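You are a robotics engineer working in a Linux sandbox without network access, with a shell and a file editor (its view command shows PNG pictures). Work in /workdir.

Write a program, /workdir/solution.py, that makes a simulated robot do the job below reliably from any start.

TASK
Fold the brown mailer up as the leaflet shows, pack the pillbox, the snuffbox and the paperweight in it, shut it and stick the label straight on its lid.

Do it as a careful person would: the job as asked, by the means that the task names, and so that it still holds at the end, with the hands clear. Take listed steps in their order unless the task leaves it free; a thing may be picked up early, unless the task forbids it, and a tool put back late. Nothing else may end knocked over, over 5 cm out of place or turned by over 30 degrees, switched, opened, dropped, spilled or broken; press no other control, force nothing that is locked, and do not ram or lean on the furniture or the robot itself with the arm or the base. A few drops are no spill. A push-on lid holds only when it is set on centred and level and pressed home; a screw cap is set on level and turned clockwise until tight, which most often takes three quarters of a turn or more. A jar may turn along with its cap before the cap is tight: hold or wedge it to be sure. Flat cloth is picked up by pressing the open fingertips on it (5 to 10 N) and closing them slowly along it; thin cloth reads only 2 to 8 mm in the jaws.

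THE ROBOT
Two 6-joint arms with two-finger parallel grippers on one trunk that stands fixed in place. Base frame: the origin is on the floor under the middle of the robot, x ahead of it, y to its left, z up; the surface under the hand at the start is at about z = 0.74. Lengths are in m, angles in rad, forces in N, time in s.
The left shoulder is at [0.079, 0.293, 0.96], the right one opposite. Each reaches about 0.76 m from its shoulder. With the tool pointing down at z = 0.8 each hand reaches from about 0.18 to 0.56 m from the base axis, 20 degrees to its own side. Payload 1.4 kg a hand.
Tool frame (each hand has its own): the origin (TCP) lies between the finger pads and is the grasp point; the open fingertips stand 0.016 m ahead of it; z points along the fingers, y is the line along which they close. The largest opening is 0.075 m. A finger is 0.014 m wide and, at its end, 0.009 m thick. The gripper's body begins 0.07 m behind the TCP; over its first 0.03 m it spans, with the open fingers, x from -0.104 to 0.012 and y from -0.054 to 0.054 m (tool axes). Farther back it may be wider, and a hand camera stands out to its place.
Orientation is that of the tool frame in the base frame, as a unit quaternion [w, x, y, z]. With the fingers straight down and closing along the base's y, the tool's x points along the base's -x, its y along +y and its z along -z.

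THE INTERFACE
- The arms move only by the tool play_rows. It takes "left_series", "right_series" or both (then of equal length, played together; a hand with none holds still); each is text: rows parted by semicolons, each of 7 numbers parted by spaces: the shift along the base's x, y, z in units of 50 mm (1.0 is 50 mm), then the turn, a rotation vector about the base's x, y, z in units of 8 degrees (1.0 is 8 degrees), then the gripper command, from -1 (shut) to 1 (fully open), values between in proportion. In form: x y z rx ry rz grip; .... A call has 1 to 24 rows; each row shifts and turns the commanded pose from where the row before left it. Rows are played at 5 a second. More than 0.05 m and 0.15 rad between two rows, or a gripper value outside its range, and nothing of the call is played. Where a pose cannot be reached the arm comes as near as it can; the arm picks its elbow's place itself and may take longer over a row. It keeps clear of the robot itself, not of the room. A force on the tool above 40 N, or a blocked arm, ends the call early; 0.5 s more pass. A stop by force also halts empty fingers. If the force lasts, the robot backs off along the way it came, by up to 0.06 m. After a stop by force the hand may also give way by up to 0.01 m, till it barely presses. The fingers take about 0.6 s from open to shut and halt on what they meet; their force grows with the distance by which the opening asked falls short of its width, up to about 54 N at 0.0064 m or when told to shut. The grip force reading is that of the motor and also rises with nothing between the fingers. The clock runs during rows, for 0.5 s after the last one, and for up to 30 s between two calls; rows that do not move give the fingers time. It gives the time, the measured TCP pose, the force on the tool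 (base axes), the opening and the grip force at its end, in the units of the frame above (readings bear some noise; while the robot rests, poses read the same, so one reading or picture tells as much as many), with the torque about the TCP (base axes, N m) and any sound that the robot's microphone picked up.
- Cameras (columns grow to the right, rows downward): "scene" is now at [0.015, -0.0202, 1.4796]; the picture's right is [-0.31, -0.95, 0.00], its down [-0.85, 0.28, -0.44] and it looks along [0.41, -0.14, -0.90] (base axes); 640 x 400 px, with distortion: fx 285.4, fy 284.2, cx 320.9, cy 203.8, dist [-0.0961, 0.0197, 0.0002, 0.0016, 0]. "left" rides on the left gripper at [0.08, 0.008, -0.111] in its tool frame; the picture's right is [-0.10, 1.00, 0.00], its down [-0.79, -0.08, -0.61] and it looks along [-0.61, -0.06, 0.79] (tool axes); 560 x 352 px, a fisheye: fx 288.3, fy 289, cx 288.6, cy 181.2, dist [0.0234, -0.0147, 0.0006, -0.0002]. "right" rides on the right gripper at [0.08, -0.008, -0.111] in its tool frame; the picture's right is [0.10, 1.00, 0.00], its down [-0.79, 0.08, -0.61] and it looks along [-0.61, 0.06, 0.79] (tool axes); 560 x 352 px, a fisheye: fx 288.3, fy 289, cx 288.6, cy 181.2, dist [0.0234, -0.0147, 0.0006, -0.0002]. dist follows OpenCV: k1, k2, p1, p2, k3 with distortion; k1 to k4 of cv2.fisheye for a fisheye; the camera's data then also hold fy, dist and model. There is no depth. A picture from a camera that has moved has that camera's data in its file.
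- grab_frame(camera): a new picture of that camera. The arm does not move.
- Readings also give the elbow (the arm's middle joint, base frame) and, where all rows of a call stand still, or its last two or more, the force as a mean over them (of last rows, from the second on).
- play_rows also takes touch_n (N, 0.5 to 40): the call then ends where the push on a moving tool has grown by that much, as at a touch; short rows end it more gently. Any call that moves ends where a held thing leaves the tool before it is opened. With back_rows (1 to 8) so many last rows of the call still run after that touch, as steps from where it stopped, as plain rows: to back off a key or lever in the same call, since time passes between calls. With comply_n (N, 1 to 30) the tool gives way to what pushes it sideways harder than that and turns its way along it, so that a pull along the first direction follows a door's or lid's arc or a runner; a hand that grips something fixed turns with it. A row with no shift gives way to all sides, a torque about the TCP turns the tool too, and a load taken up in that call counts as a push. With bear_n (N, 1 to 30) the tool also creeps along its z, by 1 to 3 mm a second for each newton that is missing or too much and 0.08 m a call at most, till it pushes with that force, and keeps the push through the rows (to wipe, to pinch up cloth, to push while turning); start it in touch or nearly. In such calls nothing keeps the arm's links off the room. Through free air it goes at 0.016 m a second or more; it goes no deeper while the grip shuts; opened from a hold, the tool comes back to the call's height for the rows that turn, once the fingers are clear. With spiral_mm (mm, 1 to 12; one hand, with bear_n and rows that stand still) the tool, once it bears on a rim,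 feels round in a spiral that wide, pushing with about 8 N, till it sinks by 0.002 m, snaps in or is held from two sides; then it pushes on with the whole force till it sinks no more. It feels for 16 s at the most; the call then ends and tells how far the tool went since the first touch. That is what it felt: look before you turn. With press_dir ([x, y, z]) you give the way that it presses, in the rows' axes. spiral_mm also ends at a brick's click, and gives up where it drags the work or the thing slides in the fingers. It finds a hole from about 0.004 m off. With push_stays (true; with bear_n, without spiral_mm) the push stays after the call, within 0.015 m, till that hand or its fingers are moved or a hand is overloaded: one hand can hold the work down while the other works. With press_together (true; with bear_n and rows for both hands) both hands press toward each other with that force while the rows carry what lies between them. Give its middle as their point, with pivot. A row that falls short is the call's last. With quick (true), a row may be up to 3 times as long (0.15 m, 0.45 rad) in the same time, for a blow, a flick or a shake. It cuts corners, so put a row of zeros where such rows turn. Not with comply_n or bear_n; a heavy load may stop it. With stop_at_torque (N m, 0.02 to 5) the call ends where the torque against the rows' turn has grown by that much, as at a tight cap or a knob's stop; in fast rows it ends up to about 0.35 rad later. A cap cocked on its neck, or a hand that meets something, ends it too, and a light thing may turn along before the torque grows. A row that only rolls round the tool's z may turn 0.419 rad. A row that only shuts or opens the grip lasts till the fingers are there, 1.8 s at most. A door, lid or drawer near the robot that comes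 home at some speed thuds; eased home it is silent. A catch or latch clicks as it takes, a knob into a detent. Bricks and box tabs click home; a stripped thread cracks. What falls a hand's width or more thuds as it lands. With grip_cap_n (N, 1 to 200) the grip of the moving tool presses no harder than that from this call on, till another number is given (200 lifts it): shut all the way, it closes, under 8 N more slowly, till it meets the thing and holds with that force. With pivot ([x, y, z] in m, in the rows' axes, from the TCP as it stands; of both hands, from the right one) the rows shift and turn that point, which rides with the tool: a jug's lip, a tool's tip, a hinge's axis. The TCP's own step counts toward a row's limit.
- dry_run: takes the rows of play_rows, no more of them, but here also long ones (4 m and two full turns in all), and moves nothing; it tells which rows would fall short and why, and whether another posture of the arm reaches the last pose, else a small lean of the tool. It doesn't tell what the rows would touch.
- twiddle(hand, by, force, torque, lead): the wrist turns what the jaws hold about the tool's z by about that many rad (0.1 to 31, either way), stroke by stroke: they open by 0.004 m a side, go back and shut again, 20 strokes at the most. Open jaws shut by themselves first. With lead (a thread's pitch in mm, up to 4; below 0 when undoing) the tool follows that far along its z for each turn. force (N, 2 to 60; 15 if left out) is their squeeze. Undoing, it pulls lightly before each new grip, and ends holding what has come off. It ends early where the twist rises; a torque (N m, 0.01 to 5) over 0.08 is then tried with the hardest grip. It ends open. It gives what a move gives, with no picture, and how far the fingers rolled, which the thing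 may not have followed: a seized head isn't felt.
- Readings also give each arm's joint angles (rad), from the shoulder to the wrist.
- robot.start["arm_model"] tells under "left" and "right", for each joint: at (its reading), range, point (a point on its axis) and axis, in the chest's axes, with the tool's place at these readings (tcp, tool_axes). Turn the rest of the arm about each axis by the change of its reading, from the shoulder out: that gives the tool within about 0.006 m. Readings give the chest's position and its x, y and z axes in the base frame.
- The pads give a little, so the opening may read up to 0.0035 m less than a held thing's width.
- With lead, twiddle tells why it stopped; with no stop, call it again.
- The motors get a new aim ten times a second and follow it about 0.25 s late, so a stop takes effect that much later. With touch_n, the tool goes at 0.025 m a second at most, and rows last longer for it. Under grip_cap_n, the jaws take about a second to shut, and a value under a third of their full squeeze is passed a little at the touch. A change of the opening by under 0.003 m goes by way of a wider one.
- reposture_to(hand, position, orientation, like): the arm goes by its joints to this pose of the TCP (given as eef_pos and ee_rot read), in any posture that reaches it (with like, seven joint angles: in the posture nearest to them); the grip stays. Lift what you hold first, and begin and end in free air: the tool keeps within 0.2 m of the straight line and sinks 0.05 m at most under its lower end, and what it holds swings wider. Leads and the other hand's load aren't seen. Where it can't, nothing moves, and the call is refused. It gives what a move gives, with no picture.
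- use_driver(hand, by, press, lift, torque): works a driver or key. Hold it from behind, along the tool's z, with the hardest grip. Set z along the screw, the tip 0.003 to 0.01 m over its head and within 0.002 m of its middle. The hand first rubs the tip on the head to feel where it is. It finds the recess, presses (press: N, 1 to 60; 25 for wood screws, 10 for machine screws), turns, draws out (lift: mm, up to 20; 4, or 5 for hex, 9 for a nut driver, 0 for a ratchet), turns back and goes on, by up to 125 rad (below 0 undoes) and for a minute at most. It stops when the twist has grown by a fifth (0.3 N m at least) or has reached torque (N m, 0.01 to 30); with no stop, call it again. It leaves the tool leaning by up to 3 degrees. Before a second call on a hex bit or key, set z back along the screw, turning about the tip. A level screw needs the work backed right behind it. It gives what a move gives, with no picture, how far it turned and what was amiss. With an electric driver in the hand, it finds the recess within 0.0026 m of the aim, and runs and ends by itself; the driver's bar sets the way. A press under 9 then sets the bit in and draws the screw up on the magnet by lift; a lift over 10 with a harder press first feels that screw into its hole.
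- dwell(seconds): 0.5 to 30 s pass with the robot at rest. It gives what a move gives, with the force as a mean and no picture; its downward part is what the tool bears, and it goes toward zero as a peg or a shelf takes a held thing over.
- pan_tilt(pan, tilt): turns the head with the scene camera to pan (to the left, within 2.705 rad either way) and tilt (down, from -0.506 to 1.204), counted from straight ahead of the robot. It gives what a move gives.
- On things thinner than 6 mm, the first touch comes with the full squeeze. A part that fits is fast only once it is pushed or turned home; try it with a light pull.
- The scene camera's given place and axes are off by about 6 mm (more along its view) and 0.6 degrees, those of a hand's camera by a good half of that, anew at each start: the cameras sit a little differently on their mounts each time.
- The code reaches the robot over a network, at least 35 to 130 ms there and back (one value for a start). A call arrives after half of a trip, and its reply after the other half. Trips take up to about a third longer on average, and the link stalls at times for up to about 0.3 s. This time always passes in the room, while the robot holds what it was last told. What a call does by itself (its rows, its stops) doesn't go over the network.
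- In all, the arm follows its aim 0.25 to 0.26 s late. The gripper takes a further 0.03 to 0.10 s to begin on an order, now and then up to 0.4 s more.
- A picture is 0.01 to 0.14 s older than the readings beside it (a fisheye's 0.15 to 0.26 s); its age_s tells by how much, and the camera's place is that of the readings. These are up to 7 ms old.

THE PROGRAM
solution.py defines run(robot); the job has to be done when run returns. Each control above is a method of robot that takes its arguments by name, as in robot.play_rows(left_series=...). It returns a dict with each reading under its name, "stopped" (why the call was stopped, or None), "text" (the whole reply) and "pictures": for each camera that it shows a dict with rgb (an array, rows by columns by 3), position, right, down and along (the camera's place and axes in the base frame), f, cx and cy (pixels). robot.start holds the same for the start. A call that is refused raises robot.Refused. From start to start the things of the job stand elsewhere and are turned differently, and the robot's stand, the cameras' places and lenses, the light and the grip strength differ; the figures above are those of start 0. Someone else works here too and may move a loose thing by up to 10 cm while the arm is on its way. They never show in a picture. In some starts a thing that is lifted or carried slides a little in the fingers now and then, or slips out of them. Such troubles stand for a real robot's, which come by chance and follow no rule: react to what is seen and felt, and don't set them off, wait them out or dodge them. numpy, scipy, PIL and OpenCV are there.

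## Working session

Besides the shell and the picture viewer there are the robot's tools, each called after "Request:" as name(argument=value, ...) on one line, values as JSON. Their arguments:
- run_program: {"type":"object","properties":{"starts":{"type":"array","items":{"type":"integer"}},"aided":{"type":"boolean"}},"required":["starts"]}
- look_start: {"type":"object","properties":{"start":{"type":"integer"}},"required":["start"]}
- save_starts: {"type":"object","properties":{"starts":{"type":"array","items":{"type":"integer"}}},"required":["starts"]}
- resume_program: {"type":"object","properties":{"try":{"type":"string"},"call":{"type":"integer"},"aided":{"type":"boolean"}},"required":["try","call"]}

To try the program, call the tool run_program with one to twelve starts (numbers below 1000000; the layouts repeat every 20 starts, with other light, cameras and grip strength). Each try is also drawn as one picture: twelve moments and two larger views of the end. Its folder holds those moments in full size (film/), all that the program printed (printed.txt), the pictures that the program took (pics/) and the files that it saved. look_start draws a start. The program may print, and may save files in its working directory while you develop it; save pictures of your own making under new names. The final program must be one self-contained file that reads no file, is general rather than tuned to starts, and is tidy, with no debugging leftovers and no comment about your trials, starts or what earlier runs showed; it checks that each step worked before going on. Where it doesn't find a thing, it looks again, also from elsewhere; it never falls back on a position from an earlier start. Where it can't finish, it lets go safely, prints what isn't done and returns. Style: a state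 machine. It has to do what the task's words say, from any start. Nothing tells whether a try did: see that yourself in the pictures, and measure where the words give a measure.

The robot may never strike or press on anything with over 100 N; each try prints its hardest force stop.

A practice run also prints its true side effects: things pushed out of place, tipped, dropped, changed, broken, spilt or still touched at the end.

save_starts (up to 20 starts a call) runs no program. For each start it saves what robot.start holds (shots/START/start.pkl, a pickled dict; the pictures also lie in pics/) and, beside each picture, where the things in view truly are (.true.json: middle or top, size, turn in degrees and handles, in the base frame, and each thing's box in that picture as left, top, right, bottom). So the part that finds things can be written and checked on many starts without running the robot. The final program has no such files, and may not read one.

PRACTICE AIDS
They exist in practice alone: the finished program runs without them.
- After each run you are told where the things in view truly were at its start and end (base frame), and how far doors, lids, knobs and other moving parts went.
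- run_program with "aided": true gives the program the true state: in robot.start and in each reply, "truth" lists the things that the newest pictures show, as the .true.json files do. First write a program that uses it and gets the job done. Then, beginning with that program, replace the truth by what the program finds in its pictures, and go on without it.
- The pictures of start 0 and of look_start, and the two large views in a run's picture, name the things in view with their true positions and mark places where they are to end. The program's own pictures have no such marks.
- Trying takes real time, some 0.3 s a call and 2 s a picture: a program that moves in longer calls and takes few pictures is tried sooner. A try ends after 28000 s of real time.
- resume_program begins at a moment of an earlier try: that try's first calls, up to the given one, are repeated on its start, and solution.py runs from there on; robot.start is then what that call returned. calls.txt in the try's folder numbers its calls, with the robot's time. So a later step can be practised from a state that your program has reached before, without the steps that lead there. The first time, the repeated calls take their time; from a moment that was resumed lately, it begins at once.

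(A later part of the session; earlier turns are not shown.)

```bash
cd /workdir; wc -l src/*.py dev/harness.py; cat src/h_lid.py
```

```text
   355 src/a_base.py
   235 src/b_rig.py
    66 src/c0_model.py
    89 src/c_blank.py
   206 src/c_fit.py
    57 src/d_calib.py
   110 src/e_moves.py
   148 src/f_walls.py
   144 src/g_sides.py
   172 src/h_lid.py
    86 src/i_find.py
   123 src/i_things.py
   102 src/j_label.py
   124 src/j_zeyes.py
   363 src/k_job.py
   129 dev/harness.py
  2509 total


# ------------------------------------------------------------------ the lid

LID_LENGTH, LID_HEIGHT = TUCK_U - LID_U, LID_U - WALL_U + CARD / 2
WING_TOP = 151
STOP_ATTITUDE = (62, 21, 42)
SQUARE_BACK = 91
TUCK_WEDGED = 129
PITCH_RANGE = (-50, 10)
PRESS_HOME = [(71, 112, 17, 5), (76, 62, 15, 5), (83, 18, 22, 6), (90, -10, 20, 10)]


def drag_box(rig, box, goal):
    """Pinch the folded box by its front wall and slide it to the goal."""
    point, att, step = np.array([-WALL_U - 2, 10, 30]), (90, 0, 30), box.step_to(goal)
    first, last, above = Side(box, 'right'), Side(goal, 'right'), np.array([0, 28, 50])
    rows = rig.swing('right', first.pose(point + 2 * above, att), 0.04)
    rig.play({'right': rows + rig.line('right', [first.pose(point, att)], after=rows[-1])})
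    rig.grip('right', 0)
    way = [Side(box.nudged(step * share), 'right').pose(point, att) for share in np.linspace(0, 1, 5)[1:]]
    rig.move('right', way, 0.06, 20)
    rig.move('right', [last.leg(point, att, gap=20), last.leg(point + 1.5 * above, att)])


def block_box(rig, side):
    """Stand a fingertip against the front end of a side wall, so that the box cannot turn that way."""
    att = (0, -20, 35)
    point = np.array([-36, OUTER_V + CARD / 2 + side.reach(att, -EY) - 1, 28])
    rows = rig.swing(side.hand, side.pose(point + (0, 50, 60), att), 0)
    rig.play({side.hand: rows + rig.line(side.hand, [side.pose(point + 12 * EY, att), side.pose(point, att)], after=rows[-1])})


def unblock_box(rig, side):
    rig.play({side.hand: let_up(rig, side.hand, side.vector((0, 60, 50)) * MM)})


def fold_wing(rig, side, back):
    """Pinch a wing of the upright lid and turn it far in, so that it springs back to square."""
    wall = Flap((WALL_U, WING_V, CARD / 2), EX, 108)
    wing, lean = Flap(wall.point(back), EY, 27, -EX), 48

    def leg(angle, gap=0, drawn=0):
        pose = side.pose(wing.point(angle), tilted(90 - angle, lean)) * Pose((0, 0, -drawn * MM))
        return Leg(pose, gap * MM, np.r_[0, 0, 0, 0.15 * side.sign * EZ * (angle > 100)])

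    start = leg(0, 36, 50)
    rows = rig.swing(side.hand, leg(0, 36, 90).pose, start.gap)
    rig.play({side.hand: rows + rig.line(side.hand, [start, leg(0, 36)], after=rows[-1])})
    rig.move(side.hand, [leg(0)])
    rig.grip(side.hand, 0)
    rig.move(side.hand, [leg(angle) for angle in np.linspace(0, WING_TOP, 12)[1:]], spin=40)
    rig.robot.dwell(seconds=12)
    rig.move(side.hand, [leg(angle) for angle in np.linspace(WING_TOP, 92, 5)[1:]], spin=40)
    rig.move(side.hand, [leg(89, 24), leg(89, 24, 50)])


def fold_tuck(rig, side, back):
    """Pinch the tuck down to its hinge and bend it forwards."""
    hinge = Flap((WALL_U, 35, CARD / 2), EX, TUCK_U - WALL_U).point(back)
    tuck, first = Flap(hinge, EZ, 8, -EX), back - 90

    def leg(angle, gap, radius=8, give=0.0):
        push = np.array([2.5, 0, -6]) * (gap == 0) * np.clip(angle / 15, 0, 1) * give
        return side.leg(tuck.point(angle, radius), (90, 0, 22, -angle), push, gap)

    start = leg(first + 8, 44, 66)
    rows = rig.swing(side.hand, start.pose.shifted(side.vector((-20, 40, 10)) * MM), start.gap)
    rig.play({side.hand: rows + rig.line(side.hand, [start, leg(first + 8, 44)], after=rows[-1])})
    rig.move(side.hand, [leg(first + 4, 0)], 0.02)
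    rig.grip(side.hand, 0)
    rig.move(side.hand, [leg(angle, 0, give=1) for angle in (20, 40, 60, 80)], spin=30)
    rig.robot.dwell(seconds=4)
    rig.move(side.hand, [leg(60, 0, give=0.4), leg(45, 0)], spin=30)
    rig.grip(side.hand, 0.03)
    rig.move(side.hand, [leg(45, 30, 70)])


class Straddle:
    """The jaws astride the lid's front edge, with the back wall, the lid and the tuck at these angles."""

    def __init__(self, side, back, lid, tuck):
        self.hinge = Flap((WALL_U, 5, CARD / 2), EX, LID_U - WALL_U).point(back)
        self.edge = Flap(Flap(self.hinge, EX, LID_LENGTH).point(back + lid), EX, 50)
        self.side, self.lid, self.tuck = side, back + lid, back + lid + tuck

    def leg(self, behind, ahead, clear=0.0, push=(0, 0)):
        """One fingertip `behind` the edge and `clear` of the lid, the other `ahead` of it on the tuck; `push` is along u and z."""
        rear, front = self.edge.point(self.lid, -behind, CARD / 2 + clear), self.edge.point(self.tuck, ahead, CARD / 2)
        u, _, z = rear - front
        gap, pitch = np.hypot(u, z), np.clip(np.degrees(np.arctan2(-z, u)), *PITCH_RANGE)
        lever = gap / 2 * (sind(pitch) * EZ - cosd(pitch) * EX)
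        return Leg(self.side.pose(front - lever if pitch > 0 else rear + lever, (90, 0, 42, pitch)), gap * MM, self.side.wrench((push[0], 0, push[1]), lever * (clear > 1)))


def feel_lid(rig, side):
    """From where the fingertips astride the lid's edge are: the angles of lid and tuck, and each tip's distance from the edge."""
    def bearing(point, hinge):
        u, _, z = point - hinge
        return np.degrees(np.arctan2(z, u) + CARD / 2 / np.hypot(u, z)) % 360, np.hypot(u, z)

    tip, hinge = rig.tip(side.hand), Straddle(side, SQUARE_BACK, 0, 0).hinge
    front, rear = sorted((side.local(tip.apply(way * rig.opening(side.hand) / 2 * EY)) for way in (-1, 1)), key=lambda point: point[0])
    lid, radius = bearing(rear, hinge)
    tuck, ahead = bearing(front, Flap(hinge, EX, LID_LENGTH).point(lid))
    return lid - SQUARE_BACK, tuck - lid, LID_LENGTH - radius, ahead


def wedge_tuck(rig, mailer):
    """Press the tuck down till it and the lid are wedged between the jaws, and tell how they stand then."""
    side, start = mailer.side('right'), np.array([mailer['back'], mailer['lid'], mailer['tuck']])
    goal = np.array([SQUARE_BACK, mailer['lid'] + np.interp(mailer['lid'], (15, 40), (6, -3)), TUCK_WEDGED - 5])
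    slope, most = goal[1] + np.interp(goal[1], (20, 45), (12, 32)), np.interp(goal[1], (20, 45), (7.5, 9.5))

    def leg(share, ahead, clear, force):
        push = force * most * np.array([sind(slope), -cosd(slope)])
        return Straddle(side, *(start + share * (goal - start))).leg(27, ahead, clear, push)

    first = leg(-0.15 * (mailer['lid'] > 25), 26, 8, 0)
    rows = rig.swing('right', first.pose.shifted(side.vector((-8, 25, 45)) * MM), first.gap)
    rig.play({'right': rows + rig.line('right', [first.pose.shifted(0.016 * EZ)], after=rows[-1])})
    rig.move('right', [first, leg(0.3, 28, 8, 0.55), leg(0.65, 30, 6, 0.9), leg(1, 31, 2, 1)], 0.04)
    for _ in range(2):
        _, tuck, behind, ahead = feel_lid(rig, side)
        if tuck < TUCK_WEDGED - 3:
            narrower = np.radians(TUCK_WEDGED - tuck) * min(behind, ahead) * 0.85
            rig.grip('right', rig.row['right'].gap - np.clip(narrower, 3.2, 7) * MM)
    return feel_lid(rig, side)


def close_lid(rig, mailer):
    """Carry the lid down with the tuck wedged against it, so that wings and tuck go in. The left hand stops a box that might slide."""
    side, behind = mailer.side('right'), mailer.side('left')
    if mailer['lid'] > 25:
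        stop = np.array([WALL_U + CARD / 2 + behind.reach(STOP_ATTITUDE, -EX) + 1, 10, behind.reach(STOP_ATTITUDE, -EZ)])
        hold_down(rig, behind, stop, STOP_ATTITUDE, np.array([-2, 0, -14]))
    start, tuck, *tips = wedge_tuck(rig, mailer)

    def leg(lid, more=0.0):
        push = np.array([np.interp(lid, (20, 45, 68), (-2, -1.2, 0)), -5]) + more * np.array([-0.45, -0.89])
        return Straddle(side, SQUARE_BACK, lid, tuck).leg(*tips, 0, push)._replace(gap=None)

    if start < 40:
        rig.move('right', [leg(lid) for lid in np.linspace(start + 6, 46, 4)], 0.05)
        for more in (3, 6, 9, 12):
            if feel_lid(rig, side)[0] < 39:
                rig.move('right', [leg(46, more)])
    rig.move('right', [leg(lid) for lid in (max(start, 56), 63, 69)], 0.05)
    for more in (2, 4):
        if feel_lid(rig, side)[0] < 65:
            rig.move('right', [leg(69, more)])
    rig.move('right', [Straddle(side, SQUARE_BACK, lid, tuck).leg(24, ahead, 0, (0, -down)) for lid, tuck, ahead, down in PRESS_HOME], 0.05)
    rig.robot.dwell(seconds=10)
    rows = {'right': let_up(rig, 'right', 0.06 * EZ)}
    if mailer['lid'] > 25:
        rows['left'] = let_up(rig, 'left', behind.vector((0, 40, 75)) * MM)
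    rig.play(rows)


def is_shut(mailer, gape=4.5):
    return mailer['back'] + mailer['lid'] > 180 - gape


def press_lid(rig, mailer):
    """Press home a lid whose tuck is inside the box."""
    side, att = mailer.side('right'), (20, -10, 15)
    lid = Flap(Straddle(side, SQUARE_BACK, 0, 0).hinge, EX, LID_LENGTH - 12)
    legs = [side.leg(lid.point(SQUARE_BACK + angle, behind=4), att, -down * EZ) for angle, down in ((mailer['lid'] - 10, 0), (mailer['lid'], 3), (90, 10))]
    rows = rig.swing('right', legs[0].pose.shifted(0.04 * EZ), 0)
    rig.play({'right': rows + rig.line('right', legs, 0.05, after=rows[-1])})
    rig.robot.dwell(seconds=20)
    rig.play({'right': let_up(rig, 'right', 0.06 * EZ)})
```

```bash
cd /workdir; cat src/k_job.py
```

```text
# -------------------------------------------------------- the state machine

FOLDING_X, BOXING_X, SHUTTING_X, LABELLING_YAW = 0.30, 0.412, 0.392, 30
FEEDER_REACH = 0.315
STRIP = ('outer', 'top', 'inner')
LOCKED_SIDE = {'outer': 90, 'top': 84, 'inner': 96, 'front ear': 90, 'back ear': 90}


class Job:
    """Each state checks its goal against the latest survey, acts if it isn't met, and names the next state."""

    def __init__(self, robot):
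        self.rig = Rig(robot)
        self.eyes = Eyes(self.rig)
        self.attempts = Counter()
        self.to_do = ['fold the mailer', 'pack the things', 'shut the mailer', 'stick the label']
        self.mailer, self.label, self.hold, self.middle = None, None, None, 0.0
        self.spots, self.locked, self.fixed = {}, set(), {}

    def run(self):
        state = self.find_blank
        while state:
            state = self.step(state)

    def step(self, state):
        """Run one state. If an arm couldn't make its move, the state begins again after a new look."""
        try:
            return state()
        except (OutOfReach, self.rig.robot.Refused) as trouble:
            self.attempt(f'go on: {trouble}'.split('[')[0], 3)
            let_go(self.rig)
            if self.label:
                self.survey()
            return state

    def attempt(self, what, most):
        self.attempts[what] += 1
        if self.attempts[what] > most:
            raise Failure(f'could not {what}')

    def survey(self, expected=None, pose=None):
        """Look at the mailer again, given the likely angles of the hinges that were just worked on, or its likely new pose."""
        mailer, expected = Mailer(pose or self.mailer.pose, self.mailer.angles), expected or {}
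        self.rig.card = np.vstack([Shape(mailer).points(), Shape(mailer.folded(expected)).points()])
        self.mailer = self.eyes.survey(mailer, expected, self.fixed)
        self.rig.card = Shape(self.mailer).points()

    def site(self, x, yaw=0):
        return Pose.level(x, self.middle, yaw)

    def border(self):
        return max(self.middle, self.mailer.pose.p[1] - 0.01)

    def stands_at(self, goal, along=0.012, across=0.02, turned=4):
        step = goal.step_to(self.mailer.pose)
        return abs(step[0]) < along and abs(step[1]) < across and abs(np.degrees(step[5])) < turned

    def move_mailer(self, goal):
        """Slide the half-folded mailer: by its side strips while they lie flat, later by its front wall."""
        self.attempt('slide the mailer into place', 16)
        if all(self.mailer[f'{hand} outer'] < 15 for hand in HANDS):
            drag_blank(self.rig, self.mailer.pose, goal, STRIP_HOLDS)
        else:
            drag_box(self.rig, self.mailer.pose, goal)
        self.survey(pose=goal)

    def put_back(self):
        """Slide the mailer back if the work on it has pushed it off its site. Tells whether it had to."""
        strayed = not self.stands_at(self.site(BOXING_X), 0.024, 0.035, 8)
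        if strayed:
            self.move_mailer(self.site(BOXING_X))
        return strayed

    # ------------------------------------------------------- getting ready

    def find_blank(self):
        self.attempt('find the flat mailer', 4)
        park(self.rig)
        blank = self.eyes.find_blank(self.attempts['find the flat mailer'])
        if blank is None:
            return self.find_blank
        self.mailer = Mailer(blank)
        return self.calibrate

    def calibrate(self):
        for hand in HANDS:
            if not self.rig.arms[hand].sightings:
                self.attempt(f'calibrate the {hand} hand', 3)
                calibrate_hand(self.rig, hand, self.mailer.pose)
                park(self.rig)
                blank = self.eyes.find_blank(1)
                if blank is None or np.linalg.norm(blank.step_to(self.mailer.pose)[[0, 1, 5]] * (1, 1, 0.2)) > 0.004:
                    self.rig.arms[hand].forget()
                    return self.find_blank
                return self.calibrate
        return self.find_label

    def find_label(self):
        self.label = self.eyes.find_label()
        self.rig.feeder = self.label * Pose((0.0453, 0, -FEEDER_SIZE[2] / 2))
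        self.middle = max(0.0, self.rig.feeder.apply(lattice((-60, 60), (-59, 59), 0))[:, 1].max() + FEEDER_REACH)
        return self.clear_table

    def clear_table(self):
        """Set aside the things that stand where the mailer is to be folded."""
        self.spots = self.eyes.find_things()
        crowding = [name for name, spot in self.spots.items() if in_the_way(spot.p, self.border())]
        if not crowding:
            self.survey()
            return self.centre_blank
        self.attempt('clear the table', 9)
        self.shift_thing(max(crowding, key=lambda name: self.spots[name].p[1]))
        return self.clear_table

    def take_thing(self, name, packing):
        """Pick a thing up after a close look at it, and tell how it is held."""
        others = [spot.p for other, spot in self.spots.items() if other != name]
        for _ in range(3):
            grasp = choose_grasp(self.rig, name, self.spots[name], others, packing)
            if grasp is None:
                return None
            before, spot = self.spots[name], self.eyes.look_closely(name, self.spots[name], grasp)
            if spot is None:
                return None
            self.spots[name] = spot
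            if np.linalg.norm(spot.p - before.p) < 0.008:
                grasp = choose_grasp(self.rig, name, spot, others, packing) if name == 'snuffbox' else grasp
                return grasp if grasp and pick(self.rig, spot.p, grasp) else None
        return None

    def shift_thing(self, name):
        grasp = self.take_thing(name, False)
        if grasp:
            goal = choose_aside(self.rig, name, grasp, self.border(), [spot.p for other, spot in self.spots.items() if other != name])
            carry(self.rig, grasp, [goal.shifted(0.036 * EZ), goal])
        self.rig.move('left', [self.rig.aimed('left') * Pose((0, 0, -0.04))], 0.12)

    def centre_blank(self):
        if self.stands_at(self.site(FOLDING_X + 0.004)):
            return self.lift_back_wall
        self.attempt('slide the blank into place', 5)
        drag_blank(self.rig, self.mailer.pose, self.site(FOLDING_X + 0.002), FLAT_HOLDS)
        self.survey(pose=self.site(FOLDING_X))
        return self.centre_blank

    # --------------------------------------------------------------- folding

    def lift_back_wall(self):
        if self.mailer['back'] > 16:
            return self.raise_back_wall
        self.attempt('lift the back wall', 6)
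        lift_back(self.rig, self.mailer)
        self.survey({'back': 26, 'lid': 0, 'right wing': 0})
        return self.centre_blank if self.mailer['back'] < 4 else self.lift_back_wall

    def raise_back_wall(self):
        if self.mailer['back'] > 74:
            return self.make_room
        self.attempt('raise the back wall', 4)
        press_back(self.rig, self.mailer)
        self.survey({'back': 85, 'lid': 0, 'tuck': 0, 'left back ear': -20, 'right back ear': -20})
        return self.raise_back_wall

    def make_room(self):
        """Move the mailer away from the robot, so that a hand fits in front of it."""
        if self.stands_at(self.site(BOXING_X + 0.003), 0.012, 0.025, 6):
            return self.lift_front_wall
        self.move_mailer(self.site(BOXING_X + 0.004))
        return self.make_room

    def lift_front_wall(self):
        if self.mailer['front'] > 36:
            return self.raise_front_wall
        self.attempt('lift the front wall', 4)
        lift_front(self.rig, self.mailer)
        self.survey({'front': 50, 'back': self.mailer['back']})
        return self.make_room if self.mailer['front'] < 4 else self.lift_front_wall

    def raise_front_wall(self):
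        tries = self.attempts['raise the front wall']
        if self.mailer['front'] > (85 if tries < 2 else 80):
            return self.fold_ears
        if not self.put_back():
            self.attempt('raise the front wall', 4)
            press_front(self.rig, self.mailer, 3 * min(tries, 2))
            self.survey({'front': 87, 'left front ear': 0, 'right front ear': 0})
        return self.raise_front_wall

    def fold_ears(self):
        for hand in ('right', 'left'):
            tries = self.attempts[f'fold the {hand} ears']
            back, front = (self.mailer[f'{hand} {wall} ear'] < (78 if tries < 3 else 74) for wall in ('back', 'front'))
            if back or front:
                if not self.put_back():
                    self.attempt(f'fold the {hand} ears', 4)
                    fold_ears(self.rig, self.mailer, hand, ('back', 'front') if back else ('front',), 6 * min(tries, 2))
                    self.survey({f'{hand} back ear': 86, f'{hand} front ear': 86})
                return self.fold_ears
        self.fixed |= {name: self.mailer[name] for name in NAMES if name.endswith('ear')}
        return self.fold_sides

    def fold_sides(self):
        hand = next((hand for hand in ('right', 'left') if hand not in self.locked), None)
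        if hand is None:
            self.to_do.remove('fold the mailer')
            return self.pack_things
        if self.put_back():
            return self.fold_sides
        rig, side, strip = self.rig, self.mailer.side(hand), [f'{hand} {name}' for name in STRIP]
        outer, top, inner = (self.mailer[name] for name in strip)
        edge, raised = strip_point(outer, top + inner), outer > 29 or top + inner > 45
        self.attempt(f'roll in the {hand} wall', 13)
        hold_floor(rig, self.mailer.side(OTHER[hand]))
        leaning = min(self.mailer['front'], self.mailer['back']) < 83 and self.attempts['nudges'] <= self.attempts['rolls'] + raised
        if leaning or not self.attempts['nudges']:
            self.attempts['nudges'] += 1
            nudge_walls(rig, side, self.mailer['back'])
            expected = {'front': 87, 'back': 88}
        elif raised:
            self.attempts['rolls'] += 1
            clicks = rig.clicks
            roll_side(rig, side, edge, top + inner > 80)
            lock_side(rig, side, clicks)
            self.survey(dict(zip(strip, (90, 84, 96) if rig.clicks > clicks else (52, 45, 65))))
            if self.mailer[strip[0]] > 80 and self.mailer[strip[1]] + self.mailer[strip[2]] > 160:
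                self.locked.add(hand)
                self.fixed |= {f'{hand} {name}': angle for name, angle in LOCKED_SIDE.items()}
            return self.fold_sides
        elif 2 * outer + top + inner > 8:
            raise_side(rig, side, edge)
            expected = dict(zip(strip, (42, 23, 2)))
        else:
            crease_side(rig, side)
            expected = dict(zip(strip, (1, 18, 2)))
        leave_floor(rig, self.mailer.side(OTHER[hand]))
        self.survey(expected)
        return self.fold_sides

    # --------------------------------------------------------------- packing

    def pack_things(self):
        if self.put_back():
            return self.pack_things
        self.spots = self.eyes.find_things()
        left_out = [name for name, spot in self.spots.items() if not inside(spot.p, self.mailer.pose)]
        if not left_out:
            self.to_do.remove('pack the things')
            return self.place_box
        name, box = left_out[0], self.mailer.pose
        self.attempt(f'pack the {name}', 6)
        if choose_grasp(self.rig, name, self.spots[name], [self.spots[other].p for other in left_out[1:]], True):
            taken = [box.local(spot.p)[1] / MM for other, spot in self.spots.items() if other not in left_out]
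            slot = max(SLOTS, key=lambda v: min(slot_room(v, taken), SLOT_ROOM))
            if slot_room(slot, taken) < SLOT_ROOM:
                widen_slot(self.rig, box, slot, taken)
            grasp = self.take_thing(name, True)
            if grasp:
                pack(self.rig, name, grasp, box, slot)
        else:
            self.shift_thing(name)
        self.survey()
        return self.pack_things

    # -------------------------------------------------------------- shutting

    def place_box(self):
        goal = Pose.level(SHUTTING_X, max(0.0, self.middle - 0.09), 0)
        if self.stands_at(goal, 0.012, 0.02, 5):
            return self.fold_wings
        self.move_mailer(goal)
        return self.place_box

    def fold_wings(self):
        for hand in HANDS:
            if self.mailer[f'{hand} wing'] < 60:
                self.attempt(f'fold the {hand} wing', 3)
                block_box(self.rig, self.mailer.side(OTHER[hand]))
                fold_wing(self.rig, self.mailer.side(hand), self.mailer['back'] + self.mailer['lid'] / 2)
                unblock_box(self.rig, self.mailer.side(OTHER[hand]))
                self.survey({f'{hand} wing': 86, 'lid': self.mailer['lid']})
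                return self.fold_wings
        return self.fold_tuck

    def fold_tuck(self):
        if self.mailer['tuck'] > 32:
            return self.shut_lid
        self.attempt('fold the tuck', 3)
        fold_tuck(self.rig, self.mailer.side('right'), self.mailer['back'] + self.mailer['lid'] * 0.65)
        self.survey({'tuck': 50, 'lid': self.mailer['lid']})
        return self.fold_tuck

    def shut_lid(self):
        if is_shut(self.mailer):
            self.to_do.remove('shut the mailer')
            return self.turn_box
        self.attempt('shut the lid', 6)
        self.fixed |= {f'{hand} wing': 88 for hand in HANDS}
        if is_shut(self.mailer, 22):
            press_lid(self.rig, self.mailer)
        else:
            close_lid(self.rig, self.mailer)
        self.survey({'front': 89, 'back': 91, 'lid': 90, 'tuck': 88})
        return self.shut_lid

    # ------------------------------------------------------------- labelling

    def turn_box(self):
        goal = Pose.level(0.415, 0, LABELLING_YAW)
        if self.stands_at(goal):
            return self.take_label
        self.attempt('turn the box for the label', 4)
        slide_box(self.rig, self.mailer.pose, goal)
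        self.survey(pose=goal)
        return self.turn_box

    def take_label(self):
        self.attempt('take the label', 4)
        rig, box = self.rig, self.mailer.pose
        rig.play({'left': rig.swing('left', watch_pose(box, 'left'))})
        label = self.eyes.look_at_label(self.label)
        if label is None:
            self.label = self.eyes.find_label()
            return self.take_label
        hold = choose_hold(rig, label, box)
        take_label(rig, label, hold)
        self.hold = hold._replace(pitch=LAY_PITCH)
        rig.play({'right': rig.swing('right', label_pose(label_place(box), self.hold, *OVER_LID))})
        return self.stick_label

    def stick_label(self):
        rig, box = self.rig, self.mailer.pose
        slip = self.eyes.label_slip(self.hold)
        if slip is None:
            return self.take_label
        lay_label(rig, box, self.hold, slip)
        rig.play({'right': rig.swing('right', PARK['right'])})
        press_label(rig, box)
        self.survey()
        return self.check_parcel

    def check_parcel(self):
        if not is_shut(self.mailer):
            self.attempt('keep the lid shut', 3)
            press_lid(self.rig, self.mailer)
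            self.survey({'lid': 90})
            return self.check_parcel
        label = self.eyes.label_on_lid(self.mailer.pose)
        if label is None or abs(wrap(label.yaw, 180)) > 6:
            raise Failure('the label is not seen lying straight on the lid')
        self.to_do.remove('stick the label')
        park(self.rig)
        return None


def run(robot):
    job = Job(robot)
    try:
        job.run()
    except Failure as trouble:
        let_go(job.rig)
        print(f'Stopped: {trouble}. Not done: {", ".join(job.to_do)}.')
```

```bash
cd /workdir; cat src/c_fit.py src/j_zeyes.py src/c0_model.py
```

```text
# ------------------------------------------------- the mailer in pictures

NAMES = list(PANELS)
CORNERS = np.array([panel.outline[np.minimum(np.arange(8), len(panel.outline) - 1)] for panel in PANELS.values()])
FOLD_RANGE = {'front': (-4, 130), 'back': (-4, 160), 'lid': (-25, 96), 'tuck': (-54, 130), 'ear': (-50, 110),
              'wing': (-50, 98), 'outer': (0, 96), 'inner': (-100, 130)}
WELL_SEEN = 120
CAMERA_DOUBT = np.repeat([0.001, 0.003], 3)


def carried_by(name):
    """This panel and all that hang on it."""
    return [name] + [other for child, panel in PANELS.items() if panel.parent == name for other in carried_by(child)]


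def edge_samples():
    """Points along all panels' edges in the flat blank: each one's panel, and its place, tangent and outward direction."""
    owners, samples = [], []
    for k, panel in enumerate(PANELS.values()):
        for a, b in zip(panel.outline, np.roll(panel.outline, -1, axis=0)):
            count, outward = round(np.linalg.norm(b - a) / 0.007), unit(np.cross(b - a, EZ))
            outward *= np.sign(outward @ (a - panel.outline.mean(axis=0)))
            owners += [k] * count
            samples += [(a + (b - a) * (n + 0.5) / count, unit(b - a), outward, EZ) for n in range(count)]
    return np.array(owners), np.array(samples)


CARRIES = np.array([[other in carried_by(name) for other in NAMES] for name in NAMES])
EDGE_OWNERS, EDGE_SAMPLES = edge_samples()

Edges = namedtuple('Edges', 'owners points across scale miss fit support')


def dot(a, b):
    return (a * b).sum(axis=-1)


class Shape:
    """A mailer's panels where they stand."""

    def __init__(self, mailer):
        poses = mailer.panel_poses().values()
        self.axes, self.origins = np.array([pose.R.T for pose in poses]), np.array([pose.p for pose in poses])
        self.corners = CORNERS @ self.axes + self.origins[:, None]

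    def points(self):
        """Points along all panels' edges, and some between these."""
        edges = (EDGE_SAMPLES[:, :1] @ self.axes[EDGE_OWNERS])[:, 0] + self.origins[EDGE_OWNERS]
        return np.vstack([edges, (edges + self.corners[EDGE_OWNERS, :4].mean(axis=1))[::3] / 2])

    def depths(self, eye, rays):
        """How far each ray from the eye goes before it meets a panel."""
        spokes, normals = self.corners - eye, self.axes[:, 2]
        sides = (rays @ np.cross(spokes, np.roll(spokes, -1, axis=1)).reshape(-1, 3).T).reshape(len(rays), -1, 8)
        depths = dot(spokes[:, 0], normals) / (rays @ normals.T + 1e-12)
        return np.where((sides.min(axis=2) * sides.max(axis=2) >= -1e-14) & (depths > 0), depths, np.inf).min(axis=1)

    def edges(self, view, camera, panels, reach):
        """The edges of these panels that a view should show, and how they match what lies within `reach` pixels of them."""
        chosen = panels[EDGE_OWNERS]
        owners = EDGE_OWNERS[chosen]
        points, tangents, outward, normals = (EDGE_SAMPLES[chosen] @ self.axes[owners]).transpose(1, 0, 2)
        points = points + self.origins[owners]
        distance = np.linalg.norm(points - camera.p, axis=1)
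        across = np.cross(tangents, points - camera.p)
        length, across = np.linalg.norm(across, axis=1) / distance, unit(across * np.sign(dot(across, outward) + 1e-12)[:, None])
        points += CARD / 2 * MM * normals * np.sign(dot(normals, across))[:, None]
        beyond = self.depths(camera.p, unit(points + 1.5 * MM * across - camera.p)) - distance
        seen = (beyond > 5 * MM) & (dot(across, outward) > 0.1)
        pixels, shifted = view.project(np.stack([points[seen], points[seen] + MM * across[seen]]), camera)
        scale = np.linalg.norm(shifted - pixels, axis=1)
        miss, fit, support = match_edges(view, pixels, (shifted - pixels) / scale[:, None], np.isinf(beyond[seen]), reach)
        return Edges(owners[seen], points[seen], across[seen], scale / MM, miss, fit * length[seen], support * length[seen])


def match_edges(view, pixels, normals, outline, reach):
    """For each edge point: the offset of the best match, how clear that is, and how far the picture speaks for an edge here."""
    if not len(pixels):
        return np.zeros((3, 0))
    offsets = np.arange(-reach - 2, reach + 2.1, 0.5)
    spots = (pixels[:, None] + offsets[:, None] * normals[:, None]).astype(np.float32)
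    tint, shade, kind, hidden = cv2.remap(view.layers, spots, None, cv2.INTER_LINEAR, borderValue=(0, 0, 0, 1)).transpose(2, 0, 1)
    step = np.hypot((tint[:, 2:-6] - tint[:, 6:-2]) / 0.06, (shade[:, 2:-6] - shade[:, 6:-2]) / 0.2)
    inside, outside, clear = kind[:, :-8], kind[:, 8:], 1 - np.maximum(hidden[:, :-8], hidden[:, 8:])
    likely = np.where(outline[:, None], 1 - 0.6 * outside.clip(0), 1 + outside.clip(None, 0))
    fit = step / (step + 0.6) * inside.clip(0) * likely * clear * (1 - 0.4 * (offsets[4:-4] / reach) ** 2)
    best, middle = fit.argmax(axis=1), len(offsets) // 2
    against = 0.3 - 0.5 * kind[:, 0].clip(None, 0) + 0.2 * outline * kind[:, -1].clip(0)
    return offsets[4:-4][best], fit.max(axis=1), fit.max(axis=1) - against * (1 - hidden[:, middle - 4:middle + 5].max(axis=1))


class Fit:
    """Fits the mailer's place and angles to its edges in several views."""

    def __init__(self, views, mailer, expected=None):
        self.views, self.mailer, self.guess, self.expected = views, mailer, dict(mailer.angles), expected
        self.slips = np.zeros((len(views), 6))

    def edges(self, mailer, panels=CARRIES[0], reach=2):
        shape = Shape(mailer)
        return [shape.edges(view, view.pose.nudged(slip), panels, reach) for view, slip in zip(self.views, self.slips)]

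    def support(self, mailer=None, panels=CARRIES[0]):
        """For each panel, how far the pictures speak for its edges."""
        return sum(np.bincount(edges.owners, edges.support, len(NAMES)) for edges in self.edges(mailer or self.mailer, panels))

    def refine(self, reaches, give):
        """Least squares steps; each hinge may leave its guessed angle by about `give` degrees."""
        count = len(NAMES) - 1
        doubt = np.r_[0.05, 0.05, 0.3, np.radians(np.broadcast_to(give, len(NAMES))[1:]), np.tile(CAMERA_DOUBT, len(self.views))]
        for reach in reaches:
            mailer, shape, rows, misses = self.mailer, Shape(self.mailer), [], []
            hinges, axes = (np.array([[getattr(panel, part)] for panel in PANELS.values()]) @ shape.axes for part in ('hinge', 'axis'))
            hinges = hinges + shape.origins[:, None]
            for k, (view, edges) in enumerate(zip(self.views, self.edges(mailer, reach=reach))):
                moments = np.cross(edges.points, edges.across)
                folds = (moments @ axes[:, 0].T + edges.across @ np.cross(hinges, axes)[:, 0].T) * CARRIES.T[edges.owners]
                slips = np.zeros((len(moments), len(self.views), 6))
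                slips[:, k] = -np.c_[edges.across, moments - np.cross(view.pose.p, edges.across)]
                turns = moments[:, 2] - np.cross(mailer.pose.p, edges.across)[:, 2]
                rows.append(np.c_[edges.across[:, :2], turns, folds[:, 1:], slips.reshape(len(slips), -1)] * edges.scale[:, None])
                misses.append((edges.miss, (edges.fit - 0.15).clip(0)))
            J, (miss, weight) = np.vstack(rows), np.hstack(misses)
            offset = np.r_[0, 0, 0, np.radians([mailer[name] - self.guess[name] for name in NAMES[1:]]), self.slips.ravel()]
            step = np.zeros(len(doubt))
            for width in (reach, reach / 2, reach / 4):
                robust = J.T * (weight / (1 + ((miss - J @ step) / width) ** 2) / (1 + reach / 2))
                step = np.linalg.solve(robust @ J + np.diag(doubt ** -2), robust @ miss - offset / doubt ** 2)
            angles = {name: mailer[name] + turned for name, turned in zip(NAMES[1:], np.degrees(step[3:]))}
            self.mailer = Mailer(mailer.pose.nudged(np.r_[step[:2], 0, 0, 0, step[2]]), angles)
            self.slips += step[3 + count:].reshape(-1, 6)

    def scan(self, name, loose):
        """Try all angles of one hinge. Of the panels that it carries, those on loose hinges can only speak for an angle."""
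        panels, span = CARRIES[NAMES.index(name)], FOLD_RANGE[name.split()[-1]]
        unsure = np.isin(NAMES, [other for child in carried_by(name)[1:] if child in loose for other in carried_by(child)])

        def score(angle):
            support = self.support(self.mailer.folded({name: angle}), panels)
            return support[~unsure | (support > 0)].sum() - min(0.08 * abs(angle - self.expected[name]), 4)

        stride = 3.0 if panels[NAMES.index('lid')] else 6.0
        best = max([self.mailer[name], *np.arange(*span, stride)], key=score)
        best = max(best + stride * np.array([0, -0.33, 0.33]), key=score)
        self.mailer, self.guess[name] = self.mailer.folded({name: best}), best

    def settle(self, loose, fixed, give):
        """Scan the loose hinges and those that the pictures speak against, till none of them moves."""
        for _ in range(3):
            old = self.mailer
            loose = (loose | {name for name, support in zip(NAMES, self.support()) if support < -4}) - set(fixed)
            for name in NAMES:
                if name in loose and FOLD_RANGE.get(name.split()[-1]):
                    self.scan(name, loose)
            self.refine((4, 3, 2), give)
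            moved = [name for name in NAMES if abs(self.mailer[name] - old[name]) > 8]
            if not moved:
                break
            loose = {other for name in moved for other in carried_by(name) + [PANELS[name].parent]}


def search_mailer(view, mailer, reach, yaws):
    """The level pose near the mailer's at which its outline fits the picture best, and how well."""
    cell, half, around = 0.003, 0.36, mailer.pose.p
    size = int(2 * half / cell)
    ticks = np.arange(-reach - half, reach + half, cell)
    grid = np.stack([*np.meshgrid(around[0] + ticks, around[1] + ticks), np.full((len(ticks),) * 2, TABLE_Z)], -1)
    evidence = view.sample(view.layers[..., 2], view.project(grid))
    best = (-np.inf, None)
    for yaw in yaws:
        rays = Shape(Mailer(Pose.level(*around[:2], yaw), mailer.angles)).corners - view.pose.p
        shadows = (view.pose.p - around + rays * (TABLE_Z - view.pose.p[2]) / rays[..., 2:])[..., :2]
        shape = np.zeros((size, size), np.uint8)
        for corners in np.round((shadows + half) / cell * 8).astype(np.int32):
            cv2.fillConvexPoly(shape, corners, 1, shift=3)
        rim = cv2.dilate(shape, np.ones((17, 17), np.uint8))
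        scores = cv2.matchTemplate(evidence, 2.0 * shape.astype(np.float32) - rim, cv2.TM_CCORR) / rim.sum()
        _, score, _, (column, row) = cv2.minMaxLoc(scores)
        if score > best[0]:
            best = score, Pose.level(around[0] - reach + column * cell, around[1] - reach + row * cell, yaw)
    return best[1], best[0]


def fit_mailer(views, before, expected, fixed):
    """The mailer as the views show it, and how well they do; the first view is from above.

    `expected` gives likely angles of the hinges that were worked on since it was seen before, `fixed` those that can't have moved.
    """
    give = np.array([0.3 if name in fixed else 12 if name in expected else 3 for name in NAMES])
    guess = before.folded(expected | fixed)
    starts = [guess]
    for mailer in (guess, before.folded(fixed))[:1 + bool(expected)]:
        for reach, yaws in ((0.13, np.arange(-40, 41, 5)), (0.02, np.arange(-4, 5, 2))):
            mailer = Mailer(search_mailer(views[0], mailer, reach, mailer.pose.yaw + yaws)[0], mailer.angles)
        starts.append(mailer)
    fits, best = [Fit(views, start, guess.angles) for start in starts], (None, -np.inf)
    for fit in fits:
        fit.refine((12, 8, 5, 3), give)
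    for fit in sorted(fits, key=lambda fit: -fit.support().sum()) + [Fit(views, guess, guess.angles)]:
        fit.settle(set(expected), fixed, give)
        best = max(best, (fit.mailer, fit.support().sum()), key=lambda found: found[1])
        if best[1] > WELL_SEEN:
            break
    return best


# ------------------------------------------------------------------ looking

def watch_pose(box, hand):
    """A pose from which a hand's camera has the whole mailer in view."""
    level = Pose.level(max(box.p[0], 0.345), box.p[1], np.clip(box.yaw, -8, 8))
    return Side(level, hand).pose((-70, 160, 220), (25, -8, 22))


THING_AREA, LABEL_AREA = ((0.44, 0.2), (0.29, 0.42)), ((0.38, -0.38), (0.22, 0.24))


class Eyes:
    """Finds the things of the job in the cameras' pictures."""

    def __init__(self, rig):
        self.rig, self.views = rig, []

    def find_blank(self, attempt):
        """The flat blank's pose by the scene camera, which is set right by it."""
        rig = self.rig
        rig.robot.pan_tilt(pan=(0, -0.25, 0.25, 0)[attempt % 4 - 1], tilt=1.12)
        view = rig.look('scene')
        blank, fit = search_blank(view, Pose.level(0.32, 0, 0), 0.27, np.arange(-48, 49, 4))
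        for reaches in ((12, 8, 5, 3), (4, 3, 3)):
            camera, _ = camera_from_blank(view, blank, view.pose, reaches, (0.02, 0.03))
            if camera is None:
                return None
            seen = view.pose * camera.inverse() * blank
            blank = Pose.level(*view.on_level(view.project(seen.p)[None], TABLE_Z)[0, :2], seen.yaw)
        camera, _ = camera_from_blank(view, blank, view.pose, (4, 3, 3), (0.006, 0.01))
        if camera is None:
            return None
        rig.scene_error = rig.scene_error * view.pose.inverse() * camera
        return blank

    def watch(self, box):
        """Pictures of the mailer from both hands and the head."""
        rig = self.rig
        rig.fly({hand: watch_pose(box, hand) for hand in HANDS}, OPENING)
        return [rig.look('scene'), rig.look('left', steady=True), rig.look('right')]

    def survey(self, mailer, expected, fixed):
        """The mailer as it is now. If it isn't seen where it should be, it is sought all over the table."""
        for attempt in range(3):
            self.views = self.watch(mailer.pose)
            seen, support = fit_mailer(self.views, mailer, expected, fixed)
            if support < 0.8 * WELL_SEEN:
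                park(self.rig)
                guess = mailer.folded(expected) if attempt else mailer
                pose, _ = search_mailer(self.rig.look('scene'), guess, 0.22, mailer.pose.yaw + np.arange(-90, 91, 6))
                mailer = Mailer(pose, mailer.angles)
            elif attempt or np.linalg.norm(seen.pose.p - mailer.pose.p) < 0.07:
                return seen
            else:
                mailer, self.rig.card = seen, Shape(seen).points()
        raise Failure('lost sight of the mailer')

    def tour(self, hand, area, z):
        """Views of an area, each with the part to search: from the head with the hands parked, then also from a hand over it."""
        rig, (middle, reach) = self.rig, area
        park(rig)
        yield rig.look('scene'), middle, reach
        for share in ((0, 0), (-0.3, 0.45), (0.3, 0.3), (0, -0.45)):
            target = middle + np.multiply(share, reach) * (1, SIDE[hand])
            pose = looking_at(hand, np.r_[target, z], 0, 0, 0, 0.36)
            pose.p[0] = np.clip(pose.p[0], 0.27, 0.42)
            if rig.arms[hand].room(pose) > 0:
                rig.play({hand: rig.swing(hand, pose, OPENING)})
                yield rig.look('scene'), middle, reach
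                yield rig.look(hand, steady=True), target, 0.18

    def find_things(self):
        """Where each of the things to pack stands."""
        spots = {}
        for view, around, reach in self.tour('left', THING_AREA, TABLE_Z):
            for name in THINGS.keys() - spots.keys():
                spot, score = find_thing(view, name, around, reach)
                if score > 0.7:
                    spots[name] = spot
            if len(spots) == len(THINGS):
                return {name: spots[name] for name in THINGS}
        raise Failure('could not find the ' + ' and the '.join(THINGS.keys() - spots.keys()))

    def look_closely(self, name, spot, grasp):
        """A thing's pose from just before the grasp, or None if it isn't there."""
        rig = self.rig
        rig.fly({'left': grasp_pose(spot.p, grasp) * Pose((0, 0, -0.07))}, OPENING)
        view = rig.look('left', steady=True)
        for reach, least in ((0.045, 0.5), (0.12, 0.65)):
            found, score = find_thing(view, name, spot.p[:2], reach)
            if score > least:
                return found
        return None

    def find_label(self):
        """The label's pose on its feeder."""
        for view, around, reach in self.tour('right', LABEL_AREA, LABEL_Z):
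            label, score = find_label(view, around, reach)
            if score > 0.7:
                return label
        raise Failure('could not find the label')

    def look_at_label(self, label):
        """The label's pose from close by, or None if it isn't there."""
        rig = self.rig
        rig.play({'right': rig.swing('right', looking_at('right', label.p, label.yaw, 0, 0, 0.19), OPENING)})
        label, score = find_label(rig.look('right', steady=True), label.p[:2], 0.07)
        return label if score > 0.7 else None

    def label_slip(self, hold):
        """How the label lies in the right hand, against how it should, or None if it isn't there."""
        rig = self.rig
        meant = label_in_hand(rig.tip('right'), hold)
        fits = [fit_label(view, fit_label(view, meant)[0]) for view in (rig.look('scene'), rig.look('left'))]
        label, score = fits[0] if fits[0][1] > 0.4 else max(fits, key=lambda fit: fit[1])
        return None if score < 0.2 else meant.inverse() * label if score > 0.4 else Pose()

    def label_on_lid(self, box):
        """The label's pose against its place on the lid by the latest survey, or None if it isn't there."""
        place = label_place(box)
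        label, score = max((find_label(view, place.p[:2], 0.07, place.p[2]) for view in self.views), key=lambda found: min(found[1], 0.8))
        return place.inverse() * label if score > 0.6 else None


# -------------------------------------------------------------- the mailer

# The mailer's frame lies under the middle of its floor: u towards the lid, v to the left, z up.
CARD = 2.8
WALL_U, LID_U, TUCK_U = 51.5, 106.1, 206.1
EAR_V, WING_V, OUTER_V, TOP_V, INNER_V, TIP_V = 94.9, 87.0, 98.4, 153.3, 160.1, 213.9

Panel = namedtuple('Panel', 'parent hinge axis outline')


def make_panels():
    """Each panel as it lies in the flat blank (mm); a positive angle folds it up."""
    def mirrored(half):
        return half + [(u, -v) for u, v in half[::-1]]

    panels = {
        'floor': (None, (0, 0), EX, mirrored([(WALL_U, OUTER_V), (-WALL_U, OUTER_V)])),
        'front': ('floor', (-WALL_U, 0), EY, mirrored([(-WALL_U, EAR_V), (-106.7, EAR_V)])),
        'back': ('floor', (WALL_U, 0), -EY, mirrored([(LID_U, EAR_V), (WALL_U, EAR_V)])),
        'lid': ('back', (LID_U, 0), -EY, mirrored([(TUCK_U, WING_V), (LID_U, WING_V)])),
        'tuck': ('lid', (TUCK_U, 0), -EY, mirrored([(256.2, 61), (250, 77), (235, 82.9), (TUCK_U, 82.9)]))}
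    ear = [(104.5, EAR_V), (103.6, 118.7), (88.6, 142.9), (55, 142.9), (55, EAR_V)]
    sided = {
        'front ear': ('front', EAR_V, [(-u, v) for u, v in ear[::-1]]),
        'back ear': ('back', EAR_V, ear),
        'wing': ('lid', WING_V, [(200, WING_V), (184.5, 133.6), (152.3, 133.6), (132.4, 121.2), (116, 105), (108.5, WING_V)]),
        'outer': ('floor', OUTER_V, [(52.9, OUTER_V), (52.9, TOP_V), (-52.9, TOP_V), (-52.9, OUTER_V)]),
        'top': ('outer', TOP_V, [(49, TOP_V), (49, INNER_V), (-49, INNER_V), (-49, TOP_V)]),
        'inner': ('top', INNER_V, [(48.9, INNER_V), (46.3, TIP_V), (-46.3, TIP_V), (-48.9, INNER_V)])}
    for hand, side in SIDE.items():
        for name, (parent, hinge, outline) in sided.items():
            parent = f'{hand} {parent}' if parent in sided else parent
            panels[f'{hand} {name}'] = (parent, (0, side * hinge), side * EX, [(u, side * v) for u, v in outline[::side]])
    return {name: Panel(parent, np.r_[hinge, CARD / 2] * MM, axis, np.c_[outline, [CARD / 2] * len(outline)] * MM)
            for name, (parent, hinge, axis, outline) in panels.items()}


PANELS = make_panels()


class Mailer:
    """Where the mailer stands and how far each of its hinges is folded (degrees)."""

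    def __init__(self, pose, angles=()):
        self.pose = pose
        self.angles = dict.fromkeys(PANELS, 0.0) | dict(angles)

    def __getitem__(self, name):
        return self.angles[name]

    def folded(self, angles):
        return Mailer(self.pose, self.angles | angles)

    def side(self, hand):
        return Side(self.pose, hand)

    def panel_poses(self):
        """For each panel, the placement that takes it from the flat blank to where it is."""
        poses = {None: self.pose}
        for name, panel in PANELS.items():
            R = about(panel.axis, self[name])
            poses[name] = poses[panel.parent] * Pose(panel.hinge - R @ panel.hinge, R)
        del poses[None]
        return poses
```

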